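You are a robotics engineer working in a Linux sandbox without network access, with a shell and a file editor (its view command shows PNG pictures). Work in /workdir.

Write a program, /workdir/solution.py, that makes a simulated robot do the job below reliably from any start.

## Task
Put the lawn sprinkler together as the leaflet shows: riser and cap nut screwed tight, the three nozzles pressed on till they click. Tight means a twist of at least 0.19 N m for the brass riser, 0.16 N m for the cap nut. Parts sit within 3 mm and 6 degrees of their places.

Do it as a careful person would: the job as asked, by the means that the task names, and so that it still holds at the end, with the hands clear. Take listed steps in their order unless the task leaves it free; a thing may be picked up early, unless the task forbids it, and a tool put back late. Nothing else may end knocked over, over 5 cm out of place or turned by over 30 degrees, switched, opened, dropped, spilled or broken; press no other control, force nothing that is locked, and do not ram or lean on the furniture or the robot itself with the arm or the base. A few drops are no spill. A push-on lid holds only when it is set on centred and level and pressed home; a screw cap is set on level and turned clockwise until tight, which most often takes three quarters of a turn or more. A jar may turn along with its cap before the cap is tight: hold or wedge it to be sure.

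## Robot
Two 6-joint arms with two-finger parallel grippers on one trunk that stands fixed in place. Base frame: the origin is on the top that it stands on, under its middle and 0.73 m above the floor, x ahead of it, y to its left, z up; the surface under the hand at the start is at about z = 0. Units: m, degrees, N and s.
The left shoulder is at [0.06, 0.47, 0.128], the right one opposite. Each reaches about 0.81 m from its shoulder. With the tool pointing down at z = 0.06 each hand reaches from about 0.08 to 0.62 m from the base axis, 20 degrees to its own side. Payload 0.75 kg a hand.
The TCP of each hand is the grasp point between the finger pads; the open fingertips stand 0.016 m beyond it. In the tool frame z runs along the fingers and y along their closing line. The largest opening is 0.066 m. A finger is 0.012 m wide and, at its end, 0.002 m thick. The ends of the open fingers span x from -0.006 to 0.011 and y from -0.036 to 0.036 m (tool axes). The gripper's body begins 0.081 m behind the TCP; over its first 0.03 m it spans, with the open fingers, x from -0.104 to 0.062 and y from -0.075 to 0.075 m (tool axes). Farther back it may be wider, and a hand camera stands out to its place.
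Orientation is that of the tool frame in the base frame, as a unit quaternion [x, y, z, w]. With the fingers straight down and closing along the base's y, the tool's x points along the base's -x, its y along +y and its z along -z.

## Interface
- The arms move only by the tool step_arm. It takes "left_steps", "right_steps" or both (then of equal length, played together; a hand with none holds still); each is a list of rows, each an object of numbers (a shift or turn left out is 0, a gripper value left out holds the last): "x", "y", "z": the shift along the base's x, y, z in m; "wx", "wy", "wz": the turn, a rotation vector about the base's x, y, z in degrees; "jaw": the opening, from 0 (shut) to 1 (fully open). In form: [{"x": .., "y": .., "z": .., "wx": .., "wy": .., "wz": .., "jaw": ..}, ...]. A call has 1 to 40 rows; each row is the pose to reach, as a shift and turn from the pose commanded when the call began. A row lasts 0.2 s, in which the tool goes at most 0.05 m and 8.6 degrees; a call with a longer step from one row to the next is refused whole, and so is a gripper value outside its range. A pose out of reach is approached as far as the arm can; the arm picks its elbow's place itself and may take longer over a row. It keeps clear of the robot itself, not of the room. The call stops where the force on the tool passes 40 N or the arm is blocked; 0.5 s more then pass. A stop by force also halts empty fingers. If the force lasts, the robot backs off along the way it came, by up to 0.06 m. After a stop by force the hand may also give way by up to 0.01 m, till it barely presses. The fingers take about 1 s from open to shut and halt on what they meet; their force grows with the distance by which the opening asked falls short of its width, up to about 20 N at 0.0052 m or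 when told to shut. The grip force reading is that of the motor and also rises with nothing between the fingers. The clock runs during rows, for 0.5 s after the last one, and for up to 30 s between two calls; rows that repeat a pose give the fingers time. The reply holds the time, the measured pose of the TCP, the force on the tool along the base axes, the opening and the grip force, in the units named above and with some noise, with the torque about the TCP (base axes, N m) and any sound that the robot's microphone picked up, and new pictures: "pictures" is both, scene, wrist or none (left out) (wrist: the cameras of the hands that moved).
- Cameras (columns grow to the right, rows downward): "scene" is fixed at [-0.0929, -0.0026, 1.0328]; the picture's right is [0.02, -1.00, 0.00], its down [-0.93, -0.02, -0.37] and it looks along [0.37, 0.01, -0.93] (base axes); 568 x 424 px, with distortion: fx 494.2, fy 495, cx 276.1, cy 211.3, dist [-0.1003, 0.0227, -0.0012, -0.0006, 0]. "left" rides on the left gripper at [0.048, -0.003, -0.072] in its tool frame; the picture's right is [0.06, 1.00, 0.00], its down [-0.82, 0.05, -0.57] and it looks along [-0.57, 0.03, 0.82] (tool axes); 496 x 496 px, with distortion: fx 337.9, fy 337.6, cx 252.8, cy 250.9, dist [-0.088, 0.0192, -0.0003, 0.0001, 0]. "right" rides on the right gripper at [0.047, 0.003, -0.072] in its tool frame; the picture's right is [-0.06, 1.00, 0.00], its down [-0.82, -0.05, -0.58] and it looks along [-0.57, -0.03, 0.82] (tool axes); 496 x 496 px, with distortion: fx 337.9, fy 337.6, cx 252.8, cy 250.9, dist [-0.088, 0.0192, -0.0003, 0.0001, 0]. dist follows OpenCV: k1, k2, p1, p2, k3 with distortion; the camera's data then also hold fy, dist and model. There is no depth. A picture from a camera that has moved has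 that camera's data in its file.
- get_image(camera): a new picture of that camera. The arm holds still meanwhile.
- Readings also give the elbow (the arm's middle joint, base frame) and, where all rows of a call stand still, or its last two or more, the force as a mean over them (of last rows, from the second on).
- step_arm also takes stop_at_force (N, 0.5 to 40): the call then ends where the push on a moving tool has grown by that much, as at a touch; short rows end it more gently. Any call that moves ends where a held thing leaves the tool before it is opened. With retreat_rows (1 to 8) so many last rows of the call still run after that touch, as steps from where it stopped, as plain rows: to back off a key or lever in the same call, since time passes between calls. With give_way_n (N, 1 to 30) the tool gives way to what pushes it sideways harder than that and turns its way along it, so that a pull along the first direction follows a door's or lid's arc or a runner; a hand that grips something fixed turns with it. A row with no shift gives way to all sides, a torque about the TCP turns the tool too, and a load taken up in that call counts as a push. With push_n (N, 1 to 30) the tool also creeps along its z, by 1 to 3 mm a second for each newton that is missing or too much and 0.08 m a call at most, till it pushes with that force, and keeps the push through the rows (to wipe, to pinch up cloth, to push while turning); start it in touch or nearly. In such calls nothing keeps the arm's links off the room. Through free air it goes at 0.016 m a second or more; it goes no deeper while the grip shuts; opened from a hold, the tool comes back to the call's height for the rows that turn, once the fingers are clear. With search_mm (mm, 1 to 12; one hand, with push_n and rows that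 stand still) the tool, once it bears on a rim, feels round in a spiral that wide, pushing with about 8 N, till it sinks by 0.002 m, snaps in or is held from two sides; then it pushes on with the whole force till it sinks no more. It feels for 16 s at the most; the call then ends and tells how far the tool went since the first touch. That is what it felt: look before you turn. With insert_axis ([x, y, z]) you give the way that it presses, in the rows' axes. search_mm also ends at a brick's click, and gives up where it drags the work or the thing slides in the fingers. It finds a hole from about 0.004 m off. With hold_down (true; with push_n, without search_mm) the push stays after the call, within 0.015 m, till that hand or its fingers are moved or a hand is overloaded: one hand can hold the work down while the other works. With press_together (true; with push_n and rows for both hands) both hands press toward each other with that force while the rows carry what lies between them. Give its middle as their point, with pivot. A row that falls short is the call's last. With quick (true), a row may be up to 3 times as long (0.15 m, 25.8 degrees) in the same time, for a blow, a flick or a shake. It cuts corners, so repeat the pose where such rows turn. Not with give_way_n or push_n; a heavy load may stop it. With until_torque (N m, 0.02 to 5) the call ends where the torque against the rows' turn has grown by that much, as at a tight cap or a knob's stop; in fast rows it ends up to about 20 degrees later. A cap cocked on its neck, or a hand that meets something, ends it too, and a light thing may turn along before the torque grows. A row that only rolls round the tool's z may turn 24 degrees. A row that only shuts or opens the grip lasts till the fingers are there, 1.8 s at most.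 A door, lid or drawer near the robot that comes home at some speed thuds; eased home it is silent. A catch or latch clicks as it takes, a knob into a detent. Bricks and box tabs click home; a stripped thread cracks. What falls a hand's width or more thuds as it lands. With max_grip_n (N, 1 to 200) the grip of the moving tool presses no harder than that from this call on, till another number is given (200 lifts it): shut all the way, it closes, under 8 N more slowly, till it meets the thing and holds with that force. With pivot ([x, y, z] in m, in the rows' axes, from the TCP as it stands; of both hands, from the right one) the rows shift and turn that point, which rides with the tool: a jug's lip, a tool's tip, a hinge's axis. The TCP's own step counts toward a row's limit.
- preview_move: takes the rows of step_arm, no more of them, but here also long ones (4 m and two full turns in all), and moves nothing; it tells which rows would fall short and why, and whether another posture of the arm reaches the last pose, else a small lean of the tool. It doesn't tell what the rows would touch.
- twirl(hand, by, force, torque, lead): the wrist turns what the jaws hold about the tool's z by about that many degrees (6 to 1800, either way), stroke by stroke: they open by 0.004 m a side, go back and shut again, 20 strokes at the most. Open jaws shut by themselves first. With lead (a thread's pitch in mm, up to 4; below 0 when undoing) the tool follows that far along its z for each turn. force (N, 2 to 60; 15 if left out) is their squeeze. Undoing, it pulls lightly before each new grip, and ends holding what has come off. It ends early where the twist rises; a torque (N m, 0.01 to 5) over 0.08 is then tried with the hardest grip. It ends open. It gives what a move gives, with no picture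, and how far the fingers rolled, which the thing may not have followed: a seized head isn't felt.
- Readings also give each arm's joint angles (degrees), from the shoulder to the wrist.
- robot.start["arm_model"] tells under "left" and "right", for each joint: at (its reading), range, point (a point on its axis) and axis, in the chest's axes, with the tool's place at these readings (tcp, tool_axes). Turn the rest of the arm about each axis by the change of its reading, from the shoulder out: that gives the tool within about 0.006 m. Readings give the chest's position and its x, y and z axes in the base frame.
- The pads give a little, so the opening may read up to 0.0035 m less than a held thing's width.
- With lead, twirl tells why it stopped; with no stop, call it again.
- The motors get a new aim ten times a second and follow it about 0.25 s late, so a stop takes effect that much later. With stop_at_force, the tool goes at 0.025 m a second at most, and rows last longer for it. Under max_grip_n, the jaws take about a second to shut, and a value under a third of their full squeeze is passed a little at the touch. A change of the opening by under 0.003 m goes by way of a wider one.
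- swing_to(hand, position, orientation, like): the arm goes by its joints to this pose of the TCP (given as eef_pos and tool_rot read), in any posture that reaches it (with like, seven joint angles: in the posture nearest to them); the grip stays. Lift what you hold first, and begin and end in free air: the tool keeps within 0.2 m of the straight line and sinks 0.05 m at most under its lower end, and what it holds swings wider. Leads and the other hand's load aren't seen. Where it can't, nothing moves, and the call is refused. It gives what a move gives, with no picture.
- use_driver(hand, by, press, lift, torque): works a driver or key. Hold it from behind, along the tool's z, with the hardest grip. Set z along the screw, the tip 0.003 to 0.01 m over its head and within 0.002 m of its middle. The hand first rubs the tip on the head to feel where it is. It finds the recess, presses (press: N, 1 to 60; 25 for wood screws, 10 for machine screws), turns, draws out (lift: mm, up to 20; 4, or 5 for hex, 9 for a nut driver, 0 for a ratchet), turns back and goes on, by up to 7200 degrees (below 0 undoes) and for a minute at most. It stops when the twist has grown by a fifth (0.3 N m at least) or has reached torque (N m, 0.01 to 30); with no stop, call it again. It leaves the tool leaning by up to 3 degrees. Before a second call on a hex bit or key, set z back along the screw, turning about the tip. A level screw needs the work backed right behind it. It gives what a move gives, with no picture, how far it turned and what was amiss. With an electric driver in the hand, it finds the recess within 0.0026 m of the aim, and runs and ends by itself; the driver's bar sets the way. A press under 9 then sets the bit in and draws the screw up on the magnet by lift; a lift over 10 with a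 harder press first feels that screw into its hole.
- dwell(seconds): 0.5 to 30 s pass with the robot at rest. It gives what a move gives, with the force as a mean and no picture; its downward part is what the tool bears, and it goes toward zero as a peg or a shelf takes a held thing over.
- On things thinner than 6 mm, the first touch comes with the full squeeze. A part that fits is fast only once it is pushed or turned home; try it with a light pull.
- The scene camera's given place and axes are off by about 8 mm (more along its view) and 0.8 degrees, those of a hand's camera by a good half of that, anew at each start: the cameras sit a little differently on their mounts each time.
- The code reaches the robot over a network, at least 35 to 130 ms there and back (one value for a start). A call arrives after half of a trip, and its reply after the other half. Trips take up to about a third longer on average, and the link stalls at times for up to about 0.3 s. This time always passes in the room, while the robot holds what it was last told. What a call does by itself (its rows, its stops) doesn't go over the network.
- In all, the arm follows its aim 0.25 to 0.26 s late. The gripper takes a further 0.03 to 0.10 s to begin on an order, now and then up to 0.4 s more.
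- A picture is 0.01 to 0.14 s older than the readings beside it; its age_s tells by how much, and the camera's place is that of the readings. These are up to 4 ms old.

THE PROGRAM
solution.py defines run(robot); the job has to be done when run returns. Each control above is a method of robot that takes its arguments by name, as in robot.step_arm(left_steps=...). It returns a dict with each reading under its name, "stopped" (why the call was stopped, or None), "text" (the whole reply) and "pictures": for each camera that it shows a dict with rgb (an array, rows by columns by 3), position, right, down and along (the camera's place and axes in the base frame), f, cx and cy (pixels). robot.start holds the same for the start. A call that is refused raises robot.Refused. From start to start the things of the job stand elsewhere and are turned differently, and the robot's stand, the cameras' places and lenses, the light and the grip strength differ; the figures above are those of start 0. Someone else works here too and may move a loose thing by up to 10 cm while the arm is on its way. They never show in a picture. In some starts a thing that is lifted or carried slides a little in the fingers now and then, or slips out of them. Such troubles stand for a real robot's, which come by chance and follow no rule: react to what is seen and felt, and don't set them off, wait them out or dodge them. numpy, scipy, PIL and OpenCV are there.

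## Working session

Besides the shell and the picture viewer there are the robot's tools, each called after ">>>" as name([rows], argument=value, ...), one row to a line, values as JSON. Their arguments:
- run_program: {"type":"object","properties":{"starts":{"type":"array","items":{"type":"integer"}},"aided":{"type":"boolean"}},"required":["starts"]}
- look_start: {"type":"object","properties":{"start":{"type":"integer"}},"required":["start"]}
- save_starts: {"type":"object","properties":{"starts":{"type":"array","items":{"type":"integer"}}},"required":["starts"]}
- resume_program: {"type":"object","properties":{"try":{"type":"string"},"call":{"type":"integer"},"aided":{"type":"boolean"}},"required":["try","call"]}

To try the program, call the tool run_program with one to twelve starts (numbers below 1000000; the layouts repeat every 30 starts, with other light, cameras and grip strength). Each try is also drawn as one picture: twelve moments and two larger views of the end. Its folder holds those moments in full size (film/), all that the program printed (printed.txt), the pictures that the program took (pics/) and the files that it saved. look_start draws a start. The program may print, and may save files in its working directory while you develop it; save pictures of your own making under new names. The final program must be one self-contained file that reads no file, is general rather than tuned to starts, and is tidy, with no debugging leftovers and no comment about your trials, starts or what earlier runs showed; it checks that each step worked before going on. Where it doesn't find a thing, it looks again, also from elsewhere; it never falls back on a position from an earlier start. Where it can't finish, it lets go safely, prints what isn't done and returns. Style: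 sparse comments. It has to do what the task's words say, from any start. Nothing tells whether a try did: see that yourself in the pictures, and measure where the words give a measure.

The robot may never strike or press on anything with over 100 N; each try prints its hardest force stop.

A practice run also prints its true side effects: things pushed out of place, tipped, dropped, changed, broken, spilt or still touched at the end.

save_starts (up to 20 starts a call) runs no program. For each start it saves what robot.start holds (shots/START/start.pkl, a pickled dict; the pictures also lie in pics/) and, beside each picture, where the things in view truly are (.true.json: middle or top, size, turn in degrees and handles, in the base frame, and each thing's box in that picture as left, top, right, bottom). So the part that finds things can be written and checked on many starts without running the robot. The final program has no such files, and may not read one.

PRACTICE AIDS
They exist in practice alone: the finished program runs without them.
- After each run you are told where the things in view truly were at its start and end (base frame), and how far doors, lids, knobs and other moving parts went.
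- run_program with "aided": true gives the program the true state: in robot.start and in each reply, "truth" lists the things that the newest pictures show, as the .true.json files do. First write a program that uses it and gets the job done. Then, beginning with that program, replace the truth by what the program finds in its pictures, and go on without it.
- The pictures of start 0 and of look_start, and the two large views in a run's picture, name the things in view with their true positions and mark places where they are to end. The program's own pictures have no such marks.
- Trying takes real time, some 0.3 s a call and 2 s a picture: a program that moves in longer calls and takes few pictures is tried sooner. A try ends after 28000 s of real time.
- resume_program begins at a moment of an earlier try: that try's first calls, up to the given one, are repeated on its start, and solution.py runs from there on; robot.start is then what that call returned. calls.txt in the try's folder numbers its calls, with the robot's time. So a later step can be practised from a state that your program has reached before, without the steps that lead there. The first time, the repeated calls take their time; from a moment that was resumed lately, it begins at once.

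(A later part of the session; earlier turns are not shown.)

View /workdir/view/a.png

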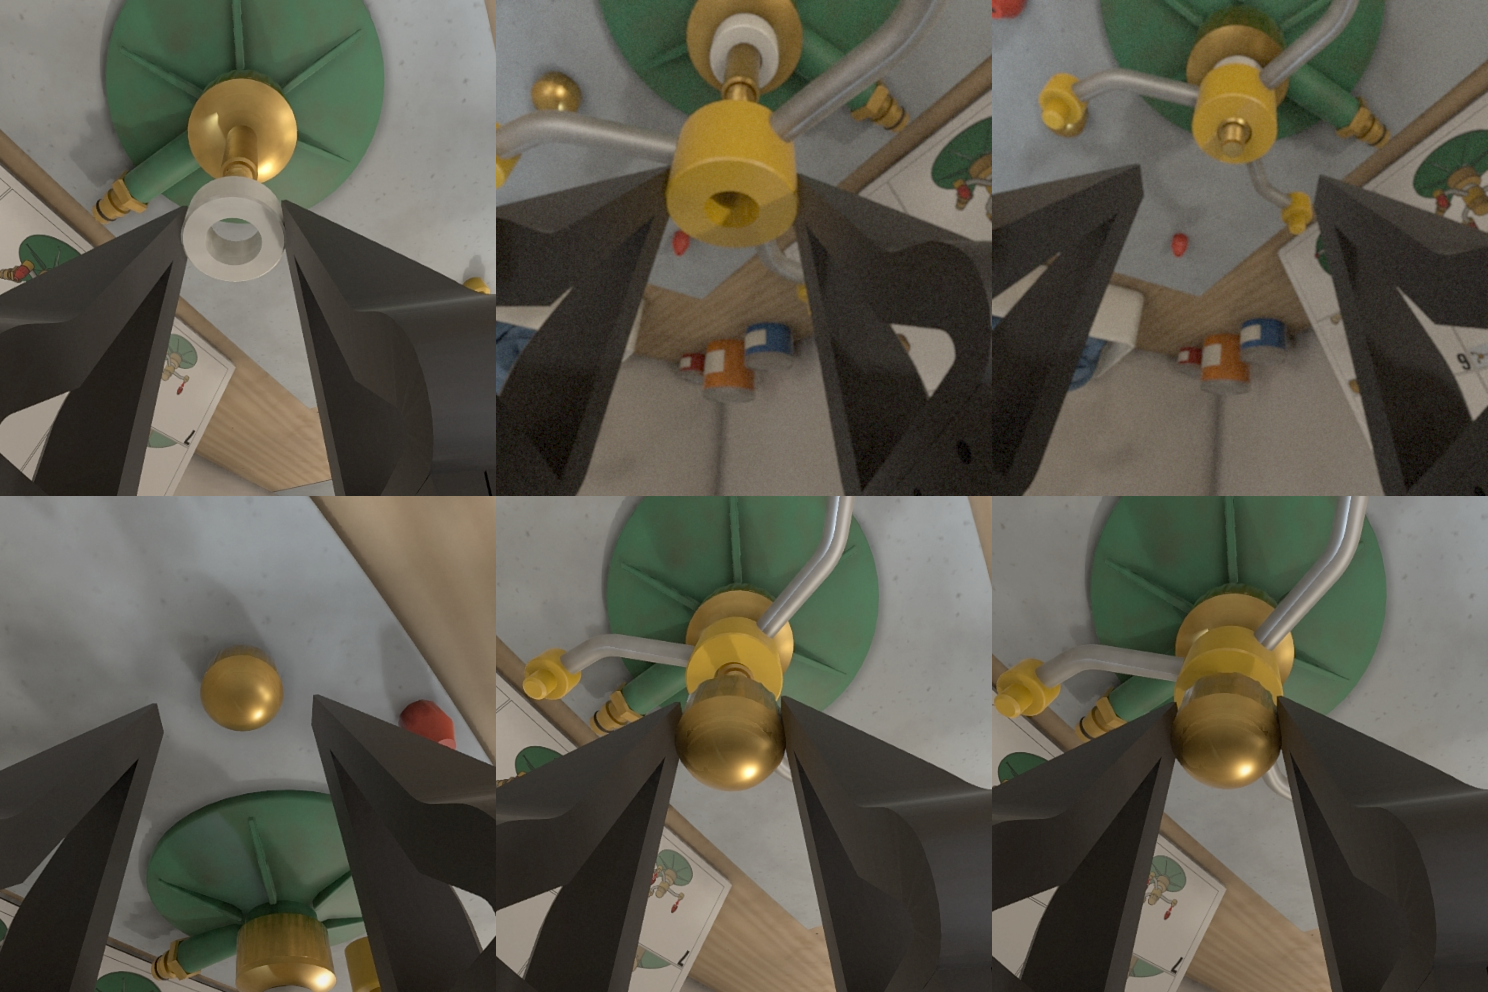

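```bash
cd /workdir; ls; ls src dev; wc -l src/*.py dev/*.py; cat src/10_geometry.py src/20_shapes.py
```

```text
__pycache__
dev
exp1.py
exp2.py
exp3.py
exp4.py
pics
runs
shots
solution.py
src
start0
tools
view
dev:
aided.py
build.sh
common.py
dims.py
exp5.py
exp6.py
exp7.py
exp8.py
exp9.py
hooks.py
mock.py
offline.py

src:
10_geometry.py
20_shapes.py
30_vision.py
40_arm.py
50_bench.py
60_hands.py
  121 src/10_geometry.py
   98 src/20_shapes.py
  177 src/30_vision.py
  204 src/40_arm.py
  128 src/50_bench.py
  117 src/60_hands.py
   89 dev/aided.py
    9 dev/common.py
   38 dev/dims.py
   81 dev/exp5.py
   35 dev/exp6.py
   16 dev/exp7.py
   12 dev/exp8.py
   22 dev/exp9.py
   96 dev/hooks.py
   30 dev/mock.py
   30 dev/offline.py
 1303 total
"""Assembles the lawn sprinkler. Lengths are in metres and angles in degrees unless a name says otherwise."""
import cv2
import numpy as np
from numpy.linalg import inv, norm
from scipy.optimize import least_squares

MM = 0.001
BOARD = 0.012
UP = np.array([0.0, 0.0, 1.0])
DOWN = np.diag([-1.0, 1.0, -1.0])


class Failure(Exception):
    """A step did not work out."""


# ---------------------------------------------------------------- geometry

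def unit(v):
    return v / (norm(v, axis=-1, keepdims=True) + 1e-12)


def rot(x=0.0, y=0.0, z=0.0):
    return cv2.Rodrigues(np.radians([float(x), float(y), float(z)]))[0]


def rotvec(R):
    v = np.array([R[2, 1] - R[1, 2], R[0, 2] - R[2, 0], R[1, 0] - R[0, 1]])
    return unit(v) * np.degrees(np.arctan2(norm(v), np.trace(R) - 1))


def pose(p=(0, 0, 0), R=np.eye(3)):
    T = np.eye(4)
    T[:3, :3], T[:3, 3] = R, p
    return T


def apply(T, X):
    return X @ T[:3, :3].T + T[:3, 3]


def raised(T, dz):
    return pose(UP * dz) @ T


def tilt(a, b=UP):
    return np.degrees(np.arctan2(norm(np.cross(a, b)), a @ b))


def bearing(v):
    return np.degrees(np.arctan2(v[1], v[0]))


def wrap(angle, period=360):
    return (angle + period / 2) % period - period / 2


def upright(T, p):
    """The pose at p that T comes to when it is turned upright the shortest way."""
    return pose(p, rot(*unit(np.cross(T[:3, 2], UP)) * tilt(T[:3, 2])) @ T[:3, :3])


def leaning(angle, towards):
    return rot(z=towards) @ rot(y=angle)


# ---------------------------------------------------------------- kinematics

SHOULDER = {'left': np.array([0.06, 0.47, 0.128]), 'right': np.array([0.06, -0.47, 0.128])}
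LINKS = np.array([[0, 0, 0], [59.55, 0, 300], [0, 0, 200], [0, 0, 100], [0, 0, 104.7], [0, 0, 95]]) * MM
AXES = np.eye(3)[[2, 1, 1, 2, 1, 2]]
LOWEST = np.array([-150, -75, 27, -110, 14, -172])
HIGHEST = np.array([150, 66, 150, 110, 120, 172])


def chain(q):
    """Tool pose from the shoulder, with each joint's place and axis."""
    p, R, places, axes = np.zeros(3), np.eye(3), [], []
    for angle, axis, link in zip(q, AXES, LINKS):
        places.append(p)
        axes.append(R @ axis)
        R = R @ rot(*axis * angle)
        p = p + R @ link
    return pose(p, R), np.array(places), np.array(axes)


def jacobian(q, point=(0, 0, 0)):
    """Shift of a point on the tool and turn of the tool, per degree of each joint."""
    T, places, axes = chain(q)
    return np.vstack([np.radians(np.cross(axes, apply(T, np.array(point)) - places).T), axes.T])


def joints_for(T):
    """Elbow-up joint angles for a tool pose given from the shoulder, or None."""
    upper, fore, hand = norm(LINKS[1]), LINKS[2, 2] + LINKS[3, 2], LINKS[4, 2] + LINKS[5, 2]
    wrist = T[:3, 3] - hand * T[:3, 2]
    cosine = (wrist @ wrist - upper ** 2 - fore ** 2) / (2 * upper * fore)
    if abs(cosine) > 1:
        return None
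    bend, crank = np.arccos(cosine), np.arctan2(LINKS[1, 0], LINKS[1, 2])
    lift = np.arctan2(norm(wrist[:2]), wrist[2]) - np.arctan2(fore * np.sin(bend), upper + fore * cosine)
    q = np.r_[bearing(wrist), np.degrees([lift - crank, bend + crank])]
    M = leaning(q[1] + q[2], q[0]).T @ T[:3, :3]
    return np.r_[q, bearing(M[:, 2]), np.degrees(np.arccos(min(M[2, 2], 1))), bearing([-M[2, 0], M[2, 1]])]


def difference(goal, T):
    return np.r_[goal[:3, 3] - T[:3, 3], rotvec(goal[:3, :3] @ T[:3, :3].T)]


def read_joints(side, reply):
    """The rounded joint readings, refined by the finer reading of the tool's pose."""
    q = np.delete(reply[side + '_joint angles'], 2) * ([-1, 1, 1, -1, 1, -1] if side == 'left' else 1.0)
    quat = np.array(reply[side + '_tool_rot'])
    R = rot(*unit(quat[:3]) * 2 * np.degrees(np.arctan2(norm(quat[:3]), quat[3])))
    error = difference(pose(reply[side + '_eef_pos'] - SHOULDER[side], R), chain(q)[0])
    weight = 1 / np.repeat([0.1 * MM, 0.046], 3)
    J = jacobian(q) * weight[:, None]
    return q + np.linalg.solve(J.T @ J + np.eye(6) / 0.04 ** 2, J.T @ (error * weight))


# ---------------------------------------------------------------- the parts

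class Shape:
    """A body of revolution. The profile is (radius, height) in mm, counter-clockwise."""

    def __init__(self, profile, creases=(), hidden=()):
        self.profile = np.array(profile) * MM
        self.creases, self.hidden = creases, hidden
        self.sides = np.roll(self.profile, -1, 0) - self.profile
        self.normals = unit(self.sides[:, ::-1] * [1, -1])
        self.radius, self.height = self.profile.max(0)
        corners = np.round(self.profile * 1e4).astype(np.int32) + np.int32([0, 4])
        corners[corners[:, 0] == 0, 0] = -10
        solid = cv2.fillPoly(np.zeros(corners.max(0)[::-1] + 5, np.uint8), [corners], 1)
        self.solid = cv2.erode(solid, np.ones((5, 5), np.uint8)) > 0
        around = np.radians(np.arange(0, 360, 15))
        self.rings = np.stack([np.c_[r * np.cos(around), r * np.sin(around), around * 0 + z] for r, z in self.profile])

    def blocks(self, X, directions):
        reach = np.linspace(0, 1, 40)[1:, None] ** 1.5 * np.hypot(2 * self.radius, self.height)
        Y = (X[:, None] + directions[:, None] * reach) * 1e4
        rows = np.clip(Y[..., 2] + 4.5, 0, self.solid.shape[0] - 1).astype(int)
        columns = np.minimum(np.hypot(Y[..., 0], Y[..., 1]) + 0.5, self.solid.shape[1] - 1).astype(int)
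        return self.solid[rows, columns].any(1)

    def edges(self, eye, spacing):
        """Visible edge points, their tangents, and whether each is on the outline."""
        away, above = np.hypot(eye[0], eye[1]) + 1e-9, eye[2]
        points, tangents, grazing = [], [], []
        for i, (r, z) in enumerate(self.profile):
            before, after = self.normals[i - 1], self.normals[i]
            if r > 0 and i not in self.hidden:
                count = max(12, int(2 * np.pi * r / spacing))
                f = (np.arange(count) + 0.5) * 2 * np.pi / count
                one, two = [n[0] * (away * np.cos(f) - r) + n[1] * (above - z) > 0 for n in (before, after)]
                graze = (one ^ two) & (before[0] * after[1] > before[1] * after[0])
                keep = graze | (one & two & (i in self.creases))
                f = f[keep]
                points.append(np.c_[r * np.cos(f), r * np.sin(f), f * 0 + z])
                tangents.append(np.c_[-np.sin(f), np.cos(f), f * 0])
                grazing.append(graze[keep])
            cosine = (after[0] * r - after[1] * (above - z)) / (after[0] * away) if after[0] > 0.05 else 2
            if abs(cosine) < 1:
                count = max(1, round(norm(self.sides[i]) * away / norm(eye) / spacing))
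                along = self.profile[i] + self.sides[i] * (np.arange(count)[:, None] + 0.5) / count
                for sign in (1, -1):
                    plane = np.array([[cosine, sign * np.sqrt(1 - cosine ** 2), 0], UP])
                    points.append(along @ plane)
                    tangents.append(np.tile(unit(self.sides[i]) @ plane, (count, 1)))
                    grazing.append(np.ones(count, bool))
        R = rot(z=bearing(eye))
        X, tangents, grazing = np.vstack(points) @ R.T, np.vstack(tangents) @ R.T, np.concatenate(grazing)
        back = unit(eye - X)
        seen = ~self.blocks(X, back)
        return X[seen], tangents[seen], (grazing & ~self.blocks(X, -back))[seen]


class Part:
    """A kind of part: its shapes with their offsets, its colour, and the band (mm) where it is gripped."""

    def __init__(self, name, colour, shape, band=None, extras=()):
        self.name, self.colour, self.shape = name, colour, shape
        self.band = np.array(band or (0, 0)) * MM
        self.pieces = [(shape, np.zeros(3)), *extras]
        self.points = np.vstack([s.rings.reshape(-1, 3) + offset for s, offset in self.pieces])
        self.width, self.height = 2 * shape.radius, shape.height

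    def core(self, X):
        """For points on the surface, points deep inside the same piece."""
        offsets = np.array([offset for _, offset in self.pieces])
        nearest = offsets[np.argmin(norm(X[:, None] - offsets, axis=2), 1)]
        return nearest + UP * np.clip(X[:, 2:], 0.2 * self.height, 0.8 * self.height)

    def edges(self, eye, spacing):
        found = [(offset, *s.edges(eye - offset, spacing)) for s, offset in self.pieces]
        return [np.concatenate(column) for column in zip(*[(X + offset, t, o) for offset, X, t, o in found])]


SPIGOTS = [rot(z=angle)[:, 0] * 80 * MM for angle in (0, 120, 240)]
SPIGOT_SHAPE = Shape([(0, 0), (9.3, 0), (9.3, 12.7), (4.6, 12.7), (4.6, 22), (0, 22)], (2, 3, 4))

FOOT = Part('foot', 'green', Shape([(0, 0), (82, 0), (82, 4.5), (20.9, 24), (20.9, 43.5), (10.25, 43.5),
                                    (10.25, 20), (0, 20)], (4, 5), (3, 6)))
SCREEN = Part('grit screen', 'blue', Shape([(0, 0), (9.7, 0), (9.7, 17.4), (14.46, 17.4), (14.46, 26.5),
                                            (8.65, 26.5), (8.65, 3), (0, 3)], (4, 5), (6,)), (18, 26.5))
RISER = Part('brass riser', 'brass', Shape([(22, 0), (25.5, 0), (25.5, 25), (6.87, 29.9), (6.87, 66.9), (4.82, 69.3),
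                                            (4.82, 76.7), (3.92, 79), (0, 79), (0, 20), (22, 20)], (2, 3, 4, 7), (1, 10)),
             (3, 24))
BUSH = Part('bearing bush', 'white', Shape([(7.47, 0), (13.9, 0), (13.9, 12.1), (7.47, 12.1)], (0, 1, 2, 3)), (2, 12))
ROTOR = Part('rotor', 'yellow', Shape([(7.1, 0), (17.9, 0), (17.9, 24.7), (7.1, 24.7)], (2, 3)), (13, 24.7),
             [(SPIGOT_SHAPE, offset) for offset in SPIGOTS])
NUT = Part('cap nut', 'brass', Shape([(6, 0), (14.7, 0), (14.7, 12.9), (12, 17.5), (7, 20.4), (0, 22), (0, 12),
                                      (6, 12)], (0,), (7,)), (2, 13))
NOZZLE = Part('nozzle', 'red', Shape([(4.9, 0), (8.85, 0), (8.85, 12.3), (4.43, 23.7), (1.15, 23.7), (1.15, 10),
                                      (4.9, 10)], (0, 4), (5, 6)), (2, 12.3))
SPIGOT = Part('spigot', 'yellow', SPIGOT_SHAPE)
```

```bash
cd /workdir; cat src/30_vision.py src/40_arm.py
```

```text
# ---------------------------------------------------------------- pictures

MOUNT = {'left': pose(np.array([47.4, -2.7, -71.6]) * MM, rot(-28.06, -26.42, 83.61)),
         'right': pose(np.array([47.4, 2.9, -71.3]) * MM, rot(-26.86, -28.50, 90.19))}
# One finger as its camera sees it, in the tool frame, with y counted from its inner face.
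FINGER_OUTLINE = np.array([[14.3, 12.7, -10], [9.59, 0.04, 15.59], [-0.7, -0.08, 15.29], [-9.68, 2.4, -10]]) * MM
FINGER_HULL = np.array([[10, 0, 16], [-1, 0, 16], [10, 2, 15], [-1, 2, 15], [24, 0, -62], [-31, 7, -72],
                        [24, 40, -62], [-31, 42, -72]]) * MM


def fingers(points, width):
    return np.array([(points + [0, width / 2, 0]) * [1, sign, 1] for sign in (1, -1)])


class View:
    """A picture from a hand's camera. Its pose follows the arm's calibration."""

    grids = {}

    def __init__(self, arm, picture):
        self.arm, self.q, self.width, self.rgb = arm, arm.q, arm.width, picture['rgb']
        self.focus = np.array([picture['f'], picture.get('fy', picture['f'])])
        self.centre = np.array([picture['cx'], picture['cy']])
        self.dist = np.array(picture.get('dist', np.zeros(5)))
        self.size = np.array(self.rgb.shape[1::-1])
        self.log = cv2.GaussianBlur(np.log(self.rgb.astype(np.float32) + 12), (0, 0), 0.7)
        if arm.side not in self.grids:
            K = np.array([[self.focus[0], 0, self.centre[0]], [0, self.focus[1], self.centre[1]], [0, 0, 1]])
            uv = np.indices(self.size).T.reshape(-1, 1, 2).astype(np.float32)
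            rays = cv2.undistortPointsIter(uv, K, self.dist, None, None, (cv2.TERM_CRITERIA_COUNT, 10, 0))
            self.grids[arm.side] = rays.reshape(*self.size[::-1], 2)
        self.grid = self.grids[arm.side]
        self.update()

    def update(self):
        self.tool = self.arm.tool(self.q)
        self.camera = self.tool @ self.arm.mount
        self.eye = self.camera[:3, 3]
        self.hidden = self.cover(apply(self.tool, fingers(FINGER_HULL, self.width)), 4)

    def flat(self, X):
        P = (X - self.eye) @ self.camera[:3, :3]
        return P[..., :2] / np.maximum(P[..., 2:], 0.002)

    def pixels(self, X):
        xy = np.clip(self.flat(X), -3, 3)
        x, y, (k1, k2, p1, p2, k3) = xy[..., 0], xy[..., 1], self.dist
        r = x * x + y * y
        skew = np.stack([2 * p1 * x * y + p2 * (r + 2 * x * x), p1 * (r + 2 * y * y) + 2 * p2 * x * y], -1)
        return (xy * (1 + r * (k1 + r * (k2 + r * k3)))[..., None] + skew) * self.focus + self.centre

    def on_plane(self, uv, z):
        """Where the rays of these pixels meet a level plane."""
        u, v = np.clip(np.round(uv).astype(int), 0, self.size - 1).T
        ray = self.grid[v, u] @ self.camera[:3, :2].T + self.camera[:3, 2]
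        return self.eye + ray * (z - self.eye[2]) / np.minimum(ray[..., 2:], -1e-3)

    def cover(self, clouds, margin):
        """The pixels that these convex clouds of points cover."""
        canvas = np.zeros((800, 800), np.uint8)
        for cloud in clouds:
            cv2.fillConvexPoly(canvas, cv2.convexHull(np.int32(np.clip(self.flat(cloud), -40, 40) * 350 + 400.5)), 1)
        canvas = cv2.dilate(canvas, np.ones((2 * margin + 1,) * 2, np.uint8))
        return cv2.remap(canvas, self.grid * 350 + 400, None, cv2.INTER_NEAREST) > 0

    def shows(self, X, margin=3):
        uv = self.pixels(X)
        u, v = np.clip(uv.astype(int), 0, self.size - 1).T
        return ((uv > margin) & (uv < self.size - 1 - margin)).all(-1) & ~self.hidden[v, u]

    def across(self, X, tangents):
        uv = self.pixels(X)
        return uv, unit(self.pixels(X + tangents * 0.1 * MM) - uv)[:, ::-1] * [1, -1]

    def colour(self, name):
        """How surely each pixel has this colour, from 0 to 1."""
        r, g, b = self.log.transpose(2, 0, 1)
        score = {'green': (g - 0.6 * r - 0.4 * b - 0.08) / 0.15}[name]
        return np.clip(score, 0, 1)


def sample(image, uv):
    return cv2.remap(image, uv.astype(np.float32), None, cv2.INTER_LINEAR, borderValue=(np.nan,) * 3)


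def edge_offsets(image, uv, normals, outline, reach):
    """Distance along each normal to the nearest strong edge, and how clear that edge is."""
    steps = np.arange(-reach - 1, reach + 1.01, 0.5)
    line, along = uv[:, None] + normals[:, None] * steps[:, None], (normals[:, ::-1] * [-1, 1])[:, None]
    values = sum(sample(image, line + k * along) for k in (-1.5, 0, 1.5)) / 3
    change = np.nan_to_num(values[:, 4:] - values[:, :-4])
    light = change.mean(2)
    hue = norm(change - light[..., None], axis=2)
    strength, steps = np.where(outline[:, None], np.hypot(0.15 * light, hue), np.hypot(light, 2 * hue)), steps[2:-2]
    before, here, after = strength[:, :-2], strength[:, 1:-1], strength[:, 2:]
    peak = (here >= before) & (here > after) & (before > 0) & (after > 0)
    best = np.arange(len(uv)), np.argmax(peak * here * np.exp(-0.8 * (steps[1:-1] / reach) ** 2), 1)
    fine = 0.25 * (before - after) / np.minimum(before - 2 * here + after, -1e-9)
    return steps[1:-1][best[1]] + np.clip(fine[best], -0.25, 0.25), np.clip((here * peak)[best] / 0.06 - 0.33, 0, 1)


def colour_offsets(image, uv, normals, reach):
    """Distance along each outward normal to where the part's colour ends, and how clearly it ends."""
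    steps = np.arange(-reach - 4, reach + 5.0)
    values, n = sample(image, uv[:, None] + normals[:, None] * steps[:, None]), len(steps)
    drop = np.nan_to_num(sum(values[:, 4 - k:n - 4 - k] - values[:, 4 + k:n - 4 + k] for k in (1, 2, 4)) / 3)
    best = np.argmax(drop * np.exp(-0.5 * (steps[4:-4] / reach) ** 2), 1)
    return steps[4:-4][best], np.clip(drop[np.arange(len(uv)), best] * 2 - 0.5, 0, 1)


def fit(views, part, guess, doubt, rough=(), fine=(6, 4, 2.5, 2), axes=np.eye(3), held=False):
    """Moves the guessed pose till the part's edges lie on those in the pictures.

    doubt: how far the guess may be off, in mm along and degrees about the axes. rough, fine: search widths in
    pixels, for the border of the part's colour and for sharp edges. Returns the pose and the share of edges found.
    """
    T, spread = guess, np.array(doubt) * np.repeat([MM, 1], 3)
    masks = [np.where(view.hidden & (not held), np.float32('nan'), np.float32(1)) for view in views]
    colours = [view.colour(part.colour) * mask for view, mask in zip(views, masks)] if rough else masks
    logs = [view.log * mask[..., None] for view, mask in zip(views, masks)]
    share = 0.0
    for stage, reach in enumerate([*rough, *fine]):
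        J, offsets, clear = [], [], []
        by_colour = stage < len(rough)
        for view, colour, log in zip(views, colours, logs):
            eye = apply(inv(T), view.eye)
            local, tangents, outline = part.edges(eye, norm(eye) / view.focus[0] * 4)
            X = apply(T, local)
            keep = (view.shows(X) | held) & (outline | (not by_colour))
            if keep.sum() < 8:
                continue
            X, local, outline = X[keep], local[keep], outline[keep]
            uv, normals = view.across(X, tangents[keep] @ T[:3, :3].T)
            if by_colour:
                inner = view.pixels(apply(T, part.core(local)))
                normals *= np.sign(((uv - inner) * normals).sum(1))[:, None]
            offset, weight = (colour_offsets(colour, uv, normals, reach) if by_colour
                              else edge_offsets(log, uv, normals, outline, reach))
            moves = [*axes.T, *(np.radians(np.cross(axis, X - T[:3, 3])) for axis in axes.T)]
            J.append(np.stack([((view.pixels(X + 1e-5 * m) - uv) * normals).sum(1) * 1e5 for m in moves], 1))
            offsets.append(offset)
            clear.append(weight)
        if not J:
            return T, 0.0
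        J, offsets, clear = np.vstack(J), np.concatenate(offsets), np.concatenate(clear)
        home, step = (difference(guess, T).reshape(2, 3) @ axes).ravel(), np.zeros(6)
        for k in range(6):
            scale = max(2 if by_colour else 0.6, reach * 0.6 ** (k + 1 - by_colour))
            weight = clear / (1 + ((offsets - J @ step) / scale) ** 2) ** 2 / (9 if by_colour else 1)
            step = np.linalg.solve(J.T @ (J * weight[:, None]) + np.diag(spread ** -2.0),
                                   J.T @ (weight * offsets) + home / spread ** 2)
        share = np.mean(clear * (abs(offsets - J @ step) < (3 if by_colour else 1)))
        T = pose(T[:3, 3] + axes @ step[:3], rot(*axes @ step[3:]) @ T[:3, :3])
    return T, share


def find_fingers(views):
    """Where the tool point lies in the camera's frame, from the outline of the dark open fingers."""
    view = views[0]
    bright = np.median([v.log.mean(2) for v in views], 0).astype(np.float32)
    corners = apply(view.tool, fingers(FINGER_OUTLINE, view.width))
    points, tangents = [], []
    for sign, finger in zip((1, -1), corners):
        for a, b, count in zip(finger, finger[1:], (14, 8, 14)):
            points.append(a + (b - a) * np.linspace(0.1, 0.9, count)[:, None])
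            tangents.append(np.tile(sign * unit(b - a), (count, 1)))
    X = np.vstack(points)
    normals = view.across(X, np.vstack(tangents))[1]
    shift = np.zeros(3)
    for span, gap in ((16, 6), (4, 3), (1, 1.5), (0.3, 1)):
        shifts = shift + (np.indices((13, 13, 13)).reshape(3, -1).T - 6) / 6 * span * MM
        uv = view.pixels(X + shifts[:, None])
        contrast = np.nan_to_num(sample(bright, uv - gap * normals) - sample(bright, uv + gap * normals))
        shift = shifts[np.argmax(np.minimum(contrast, 1.2).mean(1))]
    return apply(inv(view.camera), view.tool[:3, 3] + shift)


# ---------------------------------------------------------------- the arms

JAW = 0.066
# Likely size of the errors: joint zeros, camera shift, camera turn, shoulder shift.
ERROR_SIZE = np.r_[2, 0.5, 0.6, 3, 2, 3, [6 * MM] * 3, [0.35] * 3, [2 * MM] * 3]


def friction(q):
    """How far friction holds each joint behind its command."""
    return np.array([0.14, 0.2 + 1.3 * norm(chain(q)[0][:2, 3]), 0.36, 0.24, 0.23, 0.2])


class Arm:
    """One arm, moved in true coordinates with its calibration and the friction of its joints allowed for.

    command: the pose last commanded. sag: by how much each joint's command leads it, apart from friction.
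    """

    def __init__(self, robot, side):
        self.robot, self.side = robot, side
        self.read(robot.start)
        self.command, self.sag = chain(self.q)[0], np.zeros(6)
        self.calibrate(np.zeros(15))

    def calibrate(self, errors):
        self.errors, self.zeros, self.base = errors, errors[:6], SHOULDER[self.side] + errors[12:]
        self.mount = pose(errors[6:9]) @ MOUNT[self.side] @ pose(R=rot(*errors[9:12]))

    def read(self, reply):
        self.reply, self.q, self.width = reply, read_joints(self.side, reply), reply[self.side + '_grip_width']
        return reply

    @property
    def aim(self):
        aim = joints_for(self.command)
        return self.q if aim is None else self.q + wrap(aim - self.q)

    @property
    def lag(self):
        return self.aim - self.sag - self.q

    def tool(self, q=None):
        return pose(self.base) @ chain((self.q if q is None else q) + self.zeros)[0]

    def solve(self, T, slack=0):
        """Joint readings for a true tool pose; None if they come within the slack of a limit."""
        q = joints_for(pose(-self.base) @ T)
        if q is None:
            return None
        q = q - self.zeros
        q[5] = wrap(q[5])
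        return q if (q > LOWEST + slack).all() and (q < HIGHEST - slack).all() else None

    def synchronise(self):
        """Makes the commanded pose known, by commanding the present one outright. Only in free air."""
        at = {name: self.reply[f'{self.side}_{name}'] for name in ('eef_pos', 'tool_rot', 'joint angles')}
        self.command = chain(self.q)[0]
        self.read(self.robot.swing_to(hand=self.side, position=at['eef_pos'], orientation=at['tool_rot'],
                                      like=at['joint angles']))

    def send(self, poses, width=None, **options):
        """Commands these poses in turn; returns the reason if the move was stopped."""
        for first in range(0, len(poses), 40):
            batch = poses[first:first + 40]
            rows = [dict(zip(('x', 'y', 'z', 'wx', 'wy', 'wz'), difference(T, self.command).tolist())) for T in batch]
            if width is not None:
                rows[0]['jaw'] = float(np.clip(width / JAW, 0, 1))
            stopped = self.read(self.robot.step_arm(**{self.side + '_steps': rows}, **options))['stopped']
            self.command = chain(self.q)[0] if stopped else batch[-1]
            if stopped:
                return stopped
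        return None

    def rest(self, rows=1, **options):
        return self.send([self.command] * rows, **options)

    def steer(self, aims, **options):
        """Commands these joint angles in turn."""
        poses = [self.command]
        for a, b in zip([self.aim, *aims], aims):
            step = difference(chain(b)[0], poses[-1])
            count = int(max(norm(step[:3]) / 0.046, norm(step[3:]) / (8 if abs(b - a)[:5].max() > 1e-6 else 23))) + 1
            poses += [chain(a + (b - a) * (i + 1) / count)[0] for i in range(count)]
        return self.send(poses[1:], **options)

    def play(self, waypoints, width=None, pace=1.0, touching=False, **options):
        """Goes through the joint waypoints; returns the reason if the move was stopped."""
        start = q = self.q
        aims, lag = [], np.clip(self.lag, -friction(q), friction(q))
        for target in waypoints:
            change, band = target - q, friction(target)
            heading = np.sign(change) * (abs(change) > 0.04)
            lag = np.where(heading, heading * band, lag)
            count = int(max(norm(jacobian(q)[:3] @ change) / 0.036, abs(change).max() / 7) / pace) + 1
            aims += [q + change * (i + 1) / count + lag + self.sag for i in range(count)]
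            q = target
        stopped = self.steer(aims, width=width, **options)
        if not stopped and not touching:
            moved = ((self.q - start) * heading > 0.2) | (abs(change) > 2)
            self.sag = self.sag + self.lag - np.where(moved, heading * band, np.clip(self.lag, -band, band))
        return stopped

    def line(self, goal, **options):
        """Goes straight to a pose nearby."""
        T = self.tool()
        step = difference(goal, T)
        count = int(norm(step[:3]) / 0.012) + 1
        between = [pose(T[:3, 3] + step[:3] * f, rot(*step[3:] * f) @ T[:3, :3]) for f in np.arange(1, count + 1) / count]
        waypoints = [q for q in (self.solve(T, -6) for T in between) if q is not None]
        if not waypoints:
            raise Failure('a pose is out of reach')
        return self.play(waypoints, **options)

    def miss(self, goal, tip):
        T = self.tool()
        return np.r_[apply(goal, tip) - apply(T, tip), difference(goal, T)[3:]]

    def nudge(self, goal, tip, **options):
        """One small step to the goal. The wrist stands in for big joints that would have to reverse a little."""
        weight = 1 / np.array([0.25 * MM, 0.25 * MM, 0.7 * MM, 0.45, 0.45, 1.5])
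        J, error = jacobian(self.q + self.zeros, tip) * weight[:, None], self.miss(goal, tip) * weight
        change, free = np.linalg.solve(J, error), np.ones(6, bool)
        for backward in ([0, 0.5, 0.35, 0.6, 0, 0.8], [0.04, 0.4, 0.3, 0.5, 0.1, 0.8]):
            free &= abs(change) > np.where(change * self.lag < 0, backward, [0, 0, 0, 0.35, 0, 0.3])
            change = np.zeros(6)
            if free.any():
                change[free] = np.linalg.lstsq(J[:, free], error, rcond=None)[0]
        return self.play([self.q + change * np.where(change * self.lag < 0, 0.7, 1)], **options)

    def approach(self, goal, tip, way=UP, side=0.7, tries=3):
        """Comes to the goal in shrinking steps against this direction, and corrects sideways to within so many mm."""
        for _ in range(12):
            error = self.miss(goal, tip)[:3]
            left = -error @ way
            off = norm(error + left * way)
            if -2.5 * MM < left < 1.0 * MM:
                tries -= 1
                if off < side * MM or tries < 0:
                    break
            stay = max(0.45 * left - 1.2 * MM, 0) if left > 0 else left * (left > -2.5 * MM)
            stay = left if off > 3 * MM + 0.4 * left and left > 0 else stay
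            target = pose(way * stay) @ goal
            if self.line(target) if norm(self.miss(target, tip)[:3]) > 0.02 else self.nudge(target, tip):
                raise Failure('the hand met something: ' + self.reply['stopped'])
            self.trace(goal, tip, way)

    def sink(self, goal, tip, give=0.005):
        """Goes down to the goal, or till the hand stays so far behind what it is asked."""
        behind = 0
        for _ in range(24):
            above = -self.miss(goal, tip)[2]
            if above < 0.7 * MM or behind > give:
                break
            asked = min(0.004, above + 0.5 * MM) + behind
            if self.nudge(raised(goal, above - asked), tip, touching=True):
                break
            behind = max(0, asked - above - self.miss(goal, tip)[2])
            self.trace(goal, tip, UP)

    def roll(self, angle, step=7, **options):
        count, aim = int(abs(angle) / step) + 1, self.aim
        return self.steer([aim + np.eye(6)[5] * angle * (i + 1) / count for i in range(count)], **options)

    def twist(self):
        """The torque with which the hand turns clockwise."""
        readings = []
        for _ in range(3):
            self.rest()
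            readings.append(-self.tool()[:3, 2] @ self.reply[self.side + '_ft_torque'])
        return np.mean(readings)

    def grip(self, width):
        self.rest(width=width)
        for _ in range(4):
            before = self.width
            if abs(before - width) < 0.7 * MM:
                break
            self.rest()
            if abs(self.width - before) < 0.2 * MM:
                break

    def look(self):
        self.rest(pictures='wrist')
        return View(self, self.reply['pictures'][self.side])


def calibrate(arms, sightings, tips, foot):
    """Fits the arms' errors to sightings of the level foot and of the fingers. Returns the foot's place and the misfit."""
    def residuals(x):
        for arm, errors in zip(arms, x[2:].reshape(-1, 15)):
            arm.calibrate(errors * ERROR_SIZE)
        out = []
        for arm, q, seen in sightings:
            T = arm.tool(q) @ arm.mount @ seen
            out += [(apply(T, UP * 0.02) - [*x[:2], BOARD + 0.02]) / (0.5 * MM), T[:2, 2] / np.radians(0.15)]
        out += [apply(arm.mount, tip) / (0.3 * MM) for arm, tip in tips.items()]
        return np.concatenate([*out, x[2:]])

    start = np.concatenate([foot[:2], *[arm.errors / ERROR_SIZE for arm in arms]])
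    best = least_squares(residuals, start, loss='soft_l1', f_scale=2, x_scale='jac', max_nfev=20).x
    misfit = abs(residuals(best)[:5 * len(sightings)]).max()
    return np.array([*best[:2], BOARD]), misfit
```

```bash
cd /workdir; cat src/50_bench.py src/60_hands.py
```

```text
# ---------------------------------------------------------------- the bench

TIP = 0.016
BACK_OFF = 0.04


class Thing:
    def __init__(self, part, T):
        self.part, self.pose = part, T

    @property
    def middle(self):
        return apply(self.pose, UP * self.part.band.mean())

    def columns(self):
        """Upright cylinders (x, y, radius, top) that enclose it."""
        rings = np.array([[*offset[:2], z, r] for shape, offset in self.part.pieces for r, z in shape.profile if r > 0]
                         + [[*offset[:2] * f, 0.012, 0.016] for _, offset in self.part.pieces[1:] for f in (0.4, 0.7)])
        centres = apply(self.pose, rings[:, :3])
        return np.c_[centres[:, :2], rings[:, 3], centres[:, 2] + rings[:, 3] * norm(self.pose[:2, 2])]


def hand_points(width):
    """Points on the fingers, the gripper's body and the camera, in the tool frame."""
    finger = [[4.5 + side * (5.2 + back * (0.18 if side > 0 else 0.35)), thick * (2 + 0.42 * back), 16 - back]
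              for back in (0, 6, 14, 24, 36, 50, 65, 80) for side in (-1, 0, 1) for thick in (0, 1)]
    body = [[x, y, -81] for x in np.linspace(-104, 62, 7) for y in np.linspace(-75, 75, 6)]
    body += [[x, y, -68] for x in (35, 62) for y in (-20, 20)]
    body += [[x, y, z] for x in (-55, 55) for y in (-45, 45) for z in (-140, -200)]
    return np.vstack([*fingers(np.array(finger) * MM, width), np.array(body) * MM])


class Bench:
    """What stands where: the board with the foot at its middle, what is round the board, and the parts."""

    def __init__(self):
        self.centre = np.array([0.36, 0.0, BOARD])
        self.loose, self.fitted = [], []
        self.known = False

    def ground(self, X, margin=0.0):
        return BOARD * (abs(X[..., :2] - self.centre[:2]) < np.array([0.14, 0.35]) + margin).all(-1)

    def furniture(self, X, margin=0.0):
        """Height of the leaflet behind the board, the basket and tins to its right, and the camera's stand."""
        x, y = X[..., 0] - self.centre[0], X[..., 1] - self.centre[1]
        behind = [t.middle[1] - self.centre[1] for t in self.loose if t.middle[0] - self.centre[0] > 0.15]
        right = max([-0.28] + [v + 0.035 - margin / 2 for v in behind if v < -0.2])
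        left = min([0.28] + [v - 0.035 + margin / 2 for v in behind if v > 0.2])
        leaflet = np.clip((x - 0.15 + margin) / 0.36, 0, 0.28) * (y > right - margin) * (y < left + margin)
        basket = (abs(x + 0.04) < 0.12 + margin) * (y < -0.405 + margin) * np.where(y < -0.44, 0.155, 0.115)
        tins = 0.135 * (x > 0.24 - margin) * (y < -0.35 + margin)
        stand = 1.0 * (np.hypot(X[..., 0] - 0.03, X[..., 1]) < 0.045 + margin)
        return np.max([leaflet, basket, tins, stand], 0)

    def obstacles(self, ignore=()):
        return np.vstack([[0, 0, 0, 0]] + [t.columns() for t in self.loose + self.fitted if t not in ignore])

    def clearance(self, X, columns, margin):
        """The least height of these points over whatever is below them or within the margin beside them."""
        low, high = X[:, :2].min(0) - margin, X[:, :2].max(0) + margin
        columns = columns[((columns[:, :2] + columns[:, 2:3] > low) & (columns[:, :2] - columns[:, 2:3] < high)).all(1)]
        over = np.hypot(X[:, :1] - columns[:, 0], X[:, 1:2] - columns[:, 1]) < columns[:, 2] + margin
        tops = np.maximum((over * columns[:, 3]).max(1, initial=0), self.furniture(X, margin))
        return (X[:, 2] - np.maximum(np.where(tops > 0, tops + margin / 2, 0), self.ground(X, margin))).min()

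    def cost(self, arm, poses, points, columns):
        """How awkward it is for the hand to pass through these poses; infinite if it cannot."""
        joints = [arm.solve(T, 2) for T in poses]
        if any(q is None for q in joints) or np.ptp(joints, axis=0).max() > 45:
            return np.inf
        X = np.vstack([apply(T, points) for T in poses])
        if self.clearance(X, columns, 0.003) < 0.0008:
            return np.inf
        tight = sum(self.clearance(X, columns, margin) < 0.0008 for margin in (0.007, 0.014))
        q = np.array(joints)
        return 2 * tight + (max(0, 45 - q[:, 2].min()) / 16) ** 2 + (q[0, 3] / 45) ** 2 + (q[0, 5] / 120) ** 2

    def route(self, arm, goal, points, floor):
        """Joint waypoints to the goal that keep these points clear of everything, and over the floor between."""
        def lifted(q, height):
            T = arm.tool(q)
            inward = unit((arm.base - T[:3, 3]) * [1, 1, 0])
            for pull in np.arange(0, 0.2, 0.01):
                higher = arm.solve(pose(inward * pull) @ raised(T, max(0, height - apply(T, points)[:, 2].min())))
                if higher is not None:
                    higher[5] = q[5] + wrap(higher[5] - q[5])
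                    return higher
            return q

        def room(a, b):
            count = int(max(norm(jacobian(a)[:3] @ (b - a)) / 0.012, abs(b - a).max() / 6)) + 2
            return min(self.clearance(apply(arm.tool(q), points), columns, 0.01) for q in np.linspace(a, b, count))

        columns, options = self.obstacles(), []
        near = norm(arm.tool(goal)[:3, 3] - arm.tool()[:3, 3]) < 0.03 and abs(goal - arm.q).max() < 25
        for height in [0.0] * int(near) + [floor + extra for extra in (0, 0.02, 0.045, 0.075, 0.11, 0.15)]:
            way = [arm.q, lifted(arm.q, height), lifted(goal, height), goal]
            middle = lifted((way[1] + way[2]) / 2, height)
            way = [*way[:2], middle, *way[2:]]
            ends = min(room(*way[:2]) - min(room(arm.q, arm.q), 0), room(*way[3:]) - min(room(goal, goal), 0)) + 0.012
            options.append((min(room(*way[1:3]), room(*way[2:4]), ends), way))
            if options[-1][0] >= 0.011:
                break
        way = max(options, key=lambda option: option[0])[1]
        return [b for a, b in zip(way, way[1:]) if abs(b - a).max() > 0.01] or [goal]


def grip_frame(part, lean, centred=False):
    """The tool's pose in the part's frame. With lean above 0 the fingers point away from the hand's camera."""
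    (low, high), cosine, sine = part.band, np.cos(np.radians(lean)), abs(np.sin(np.radians(lean)))
    depth = max((high - low) / 2 * max(abs(cosine), 0.8), 0.0055)
    level = min(low + depth * cosine + 0.0052 * sine, high - 0.0025) if cosine > 0 else (low + high) / 2
    return pose(UP * level, rot(y=-lean) @ DOWN) @ pose([0 if centred else -0.0035, 0, depth - TIP])


def backed(T, distance=BACK_OFF):
    return T @ pose(UP * -distance)


def spun(T, angle):
    return T @ pose(R=rot(z=angle))


def opening(part):
    return min(part.width + 0.016, JAW)


# ---------------------------------------------------------------- handling

SPINS = range(-180, 180, 15)
SIGHT_LINE = unit(np.array([-0.33, 0, 0.94]))


class Hands:
    """Moves the two arms about the bench, one at a time, and picks parts up and puts them down."""

    def __init__(self, robot):
        self.arms = [Arm(robot, side) for side in SHOULDER]
        self.bench = Bench()
        self.out = list(self.arms)
        self.load = self.hold = None

    def travel(self, arm, goal, width=None):
        for other in self.arms:
            if other is not arm:
                self.park(other)
        q = arm.solve(goal, -4)
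        if q is None:
            raise Failure('a pose is out of reach')
        self.follow(arm, q, width)
        self.out = [arm]

    def follow(self, arm, q, width):
        points = hand_points(max(arm.width, width or 0))
        if self.load:
            points = np.vstack([points, apply(self.hold, self.load.part.points[::3])])
        if arm.play(self.bench.route(arm, q, points, 0.06 if self.load else 0.11), width):
            raise Failure('the arm met something: ' + arm.reply['stopped'])

    def park(self, arm):
        if arm in self.out:
            self.follow(arm, arm.solve(pose(SHOULDER[arm.side] + [0.17, 0, 0.14], DOWN)), JAW)
            self.out.remove(arm)

    def viewpoint(self, arm, point, distance, spin=0, least_lean=0):
        """A clear tool pose from which the camera sees the point ahead of the fingertips, or None."""
        heading, columns = bearing(point - arm.base), self.bench.obstacles()
        for lean in range(least_lean, 50, 5):
            R = leaning(-lean, heading) @ rot(z=spin) @ DOWN
            T = pose(point - R @ (arm.mount[:3, 3] + SIGHT_LINE * distance), R)
            if arm.solve(T, 4) is not None and self.bench.clearance(apply(T, hand_points(JAW)), columns, 0.015) > 0.015:
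                return T
        return None

    def look_at(self, arm, point, distance, spin=0, least_lean=0):
        T = self.viewpoint(arm, point, distance, spin, least_lean)
        if T is None:
            return None
        self.travel(arm, T, JAW)
        return arm.look()

    def best_pick(self, arm, thing, grip):
        """Cost and spin of the easiest way to take the thing with this grip."""
        points, columns = hand_points(opening(thing.part)), self.bench.obstacles([thing])
        options = [(np.inf, 0)]
        for spin in SPINS:
            T = spun(thing.pose, spin) @ grip
            if tilt(-T[:3, 2]) < 62 and abs(T[2, 1]) < 0.4:
                cost = self.bench.cost(arm, [T, backed(T, 0.02), backed(T)], points, columns)
                options.append((cost + 6 * abs(T[2, 1]), spin))
        return min(options)

    def best_put(self, arm, part, place, grip, rise, ignore=()):
        """Cost and spin of the easiest way to bring a part straight down to this pose."""
        points, columns = hand_points(opening(part)), self.bench.obstacles(ignore)
        poses = [spun(place, spin) @ grip for spin in SPINS]
        return min((self.bench.cost(arm, [T, raised(T, rise)], points, columns), spin) for T, spin in zip(poses, SPINS))

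    def inspect(self, arm, view):
        """Measures how the load sits in the fingers; it may have slid or swivelled between the pads."""
        part = self.load.part
        if abs(arm.width - part.width + 0.0015) > 0.0035:
            raise Failure(f'the {part.name} is not in the fingers')
        pinch, fits = apply(self.hold, UP * part.band.mean()), []
        square = pose(pinch * [1, 0, 1], rot(x=np.degrees(self.hold[1, 2] * np.sign(self.hold[2, 2])))) @ pose(-pinch)
        for swivel, slide in ((0, 0), (6, 0), (-6, 0), (13, 0), (-13, 0), (0, 4), (0, -3), (8, 4), (-8, 4)):
            guess = view.tool @ pose(pinch + UP * slide * MM, rot(y=swivel)) @ pose(-pinch) @ square @ self.hold
            T, share = fit([view], part, guess, (1.5, 0.4, 1, 0.5, 3, 0.5), fine=(10, 6, 4, 2.5, 2),
                           axes=view.tool[:3, :3], held=True)
            fits.append((share + 0.04 * (not fits), T))
        share, T = max(fits, key=lambda found: found[0])
        self.note('held', view, part, T, share, view.tool @ self.hold)
        self.hold = inv(view.tool) @ T
        return T

    def take(self, arm, thing, grip, spin):
        part = thing.part
        self.travel(arm, backed(spun(thing.pose, spin) @ grip), opening(part))
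        for _ in range(2):
            before = thing.middle
            self.measure(thing, arm.look())
            goal = spun(thing.pose, spin) @ grip
            if norm(thing.middle - before) < 0.008:
                break
            self.travel(arm, backed(goal))
        arm.approach(goal, UP * TIP, -goal[:3, 2], side=1.0, tries=2)
        self.log('at grasp', arm.miss(goal, UP * TIP) * [1e3, 1e3, 1e3, 1, 1, 1])
        self.hold = inv(arm.tool()) @ thing.pose
        self.hold[1, 3] -= apply(self.hold, UP * part.band.mean())[1]
        arm.grip(0)
        self.log('gripped', arm.width, arm.reply[arm.side + '_grip_force'])
        self.load = thing
        self.bench.loose.remove(thing)
        arm.line(backed(goal, 0.03), pace=0.4)
        self.inspect(arm, arm.look())

    def release(self, arm, rise=0.03):
        thing, self.load = self.load, None
        thing.pose = arm.tool() @ self.hold
        arm.grip(opening(thing.part))
        arm.line(backed(arm.tool(), rise))
        return thing
```

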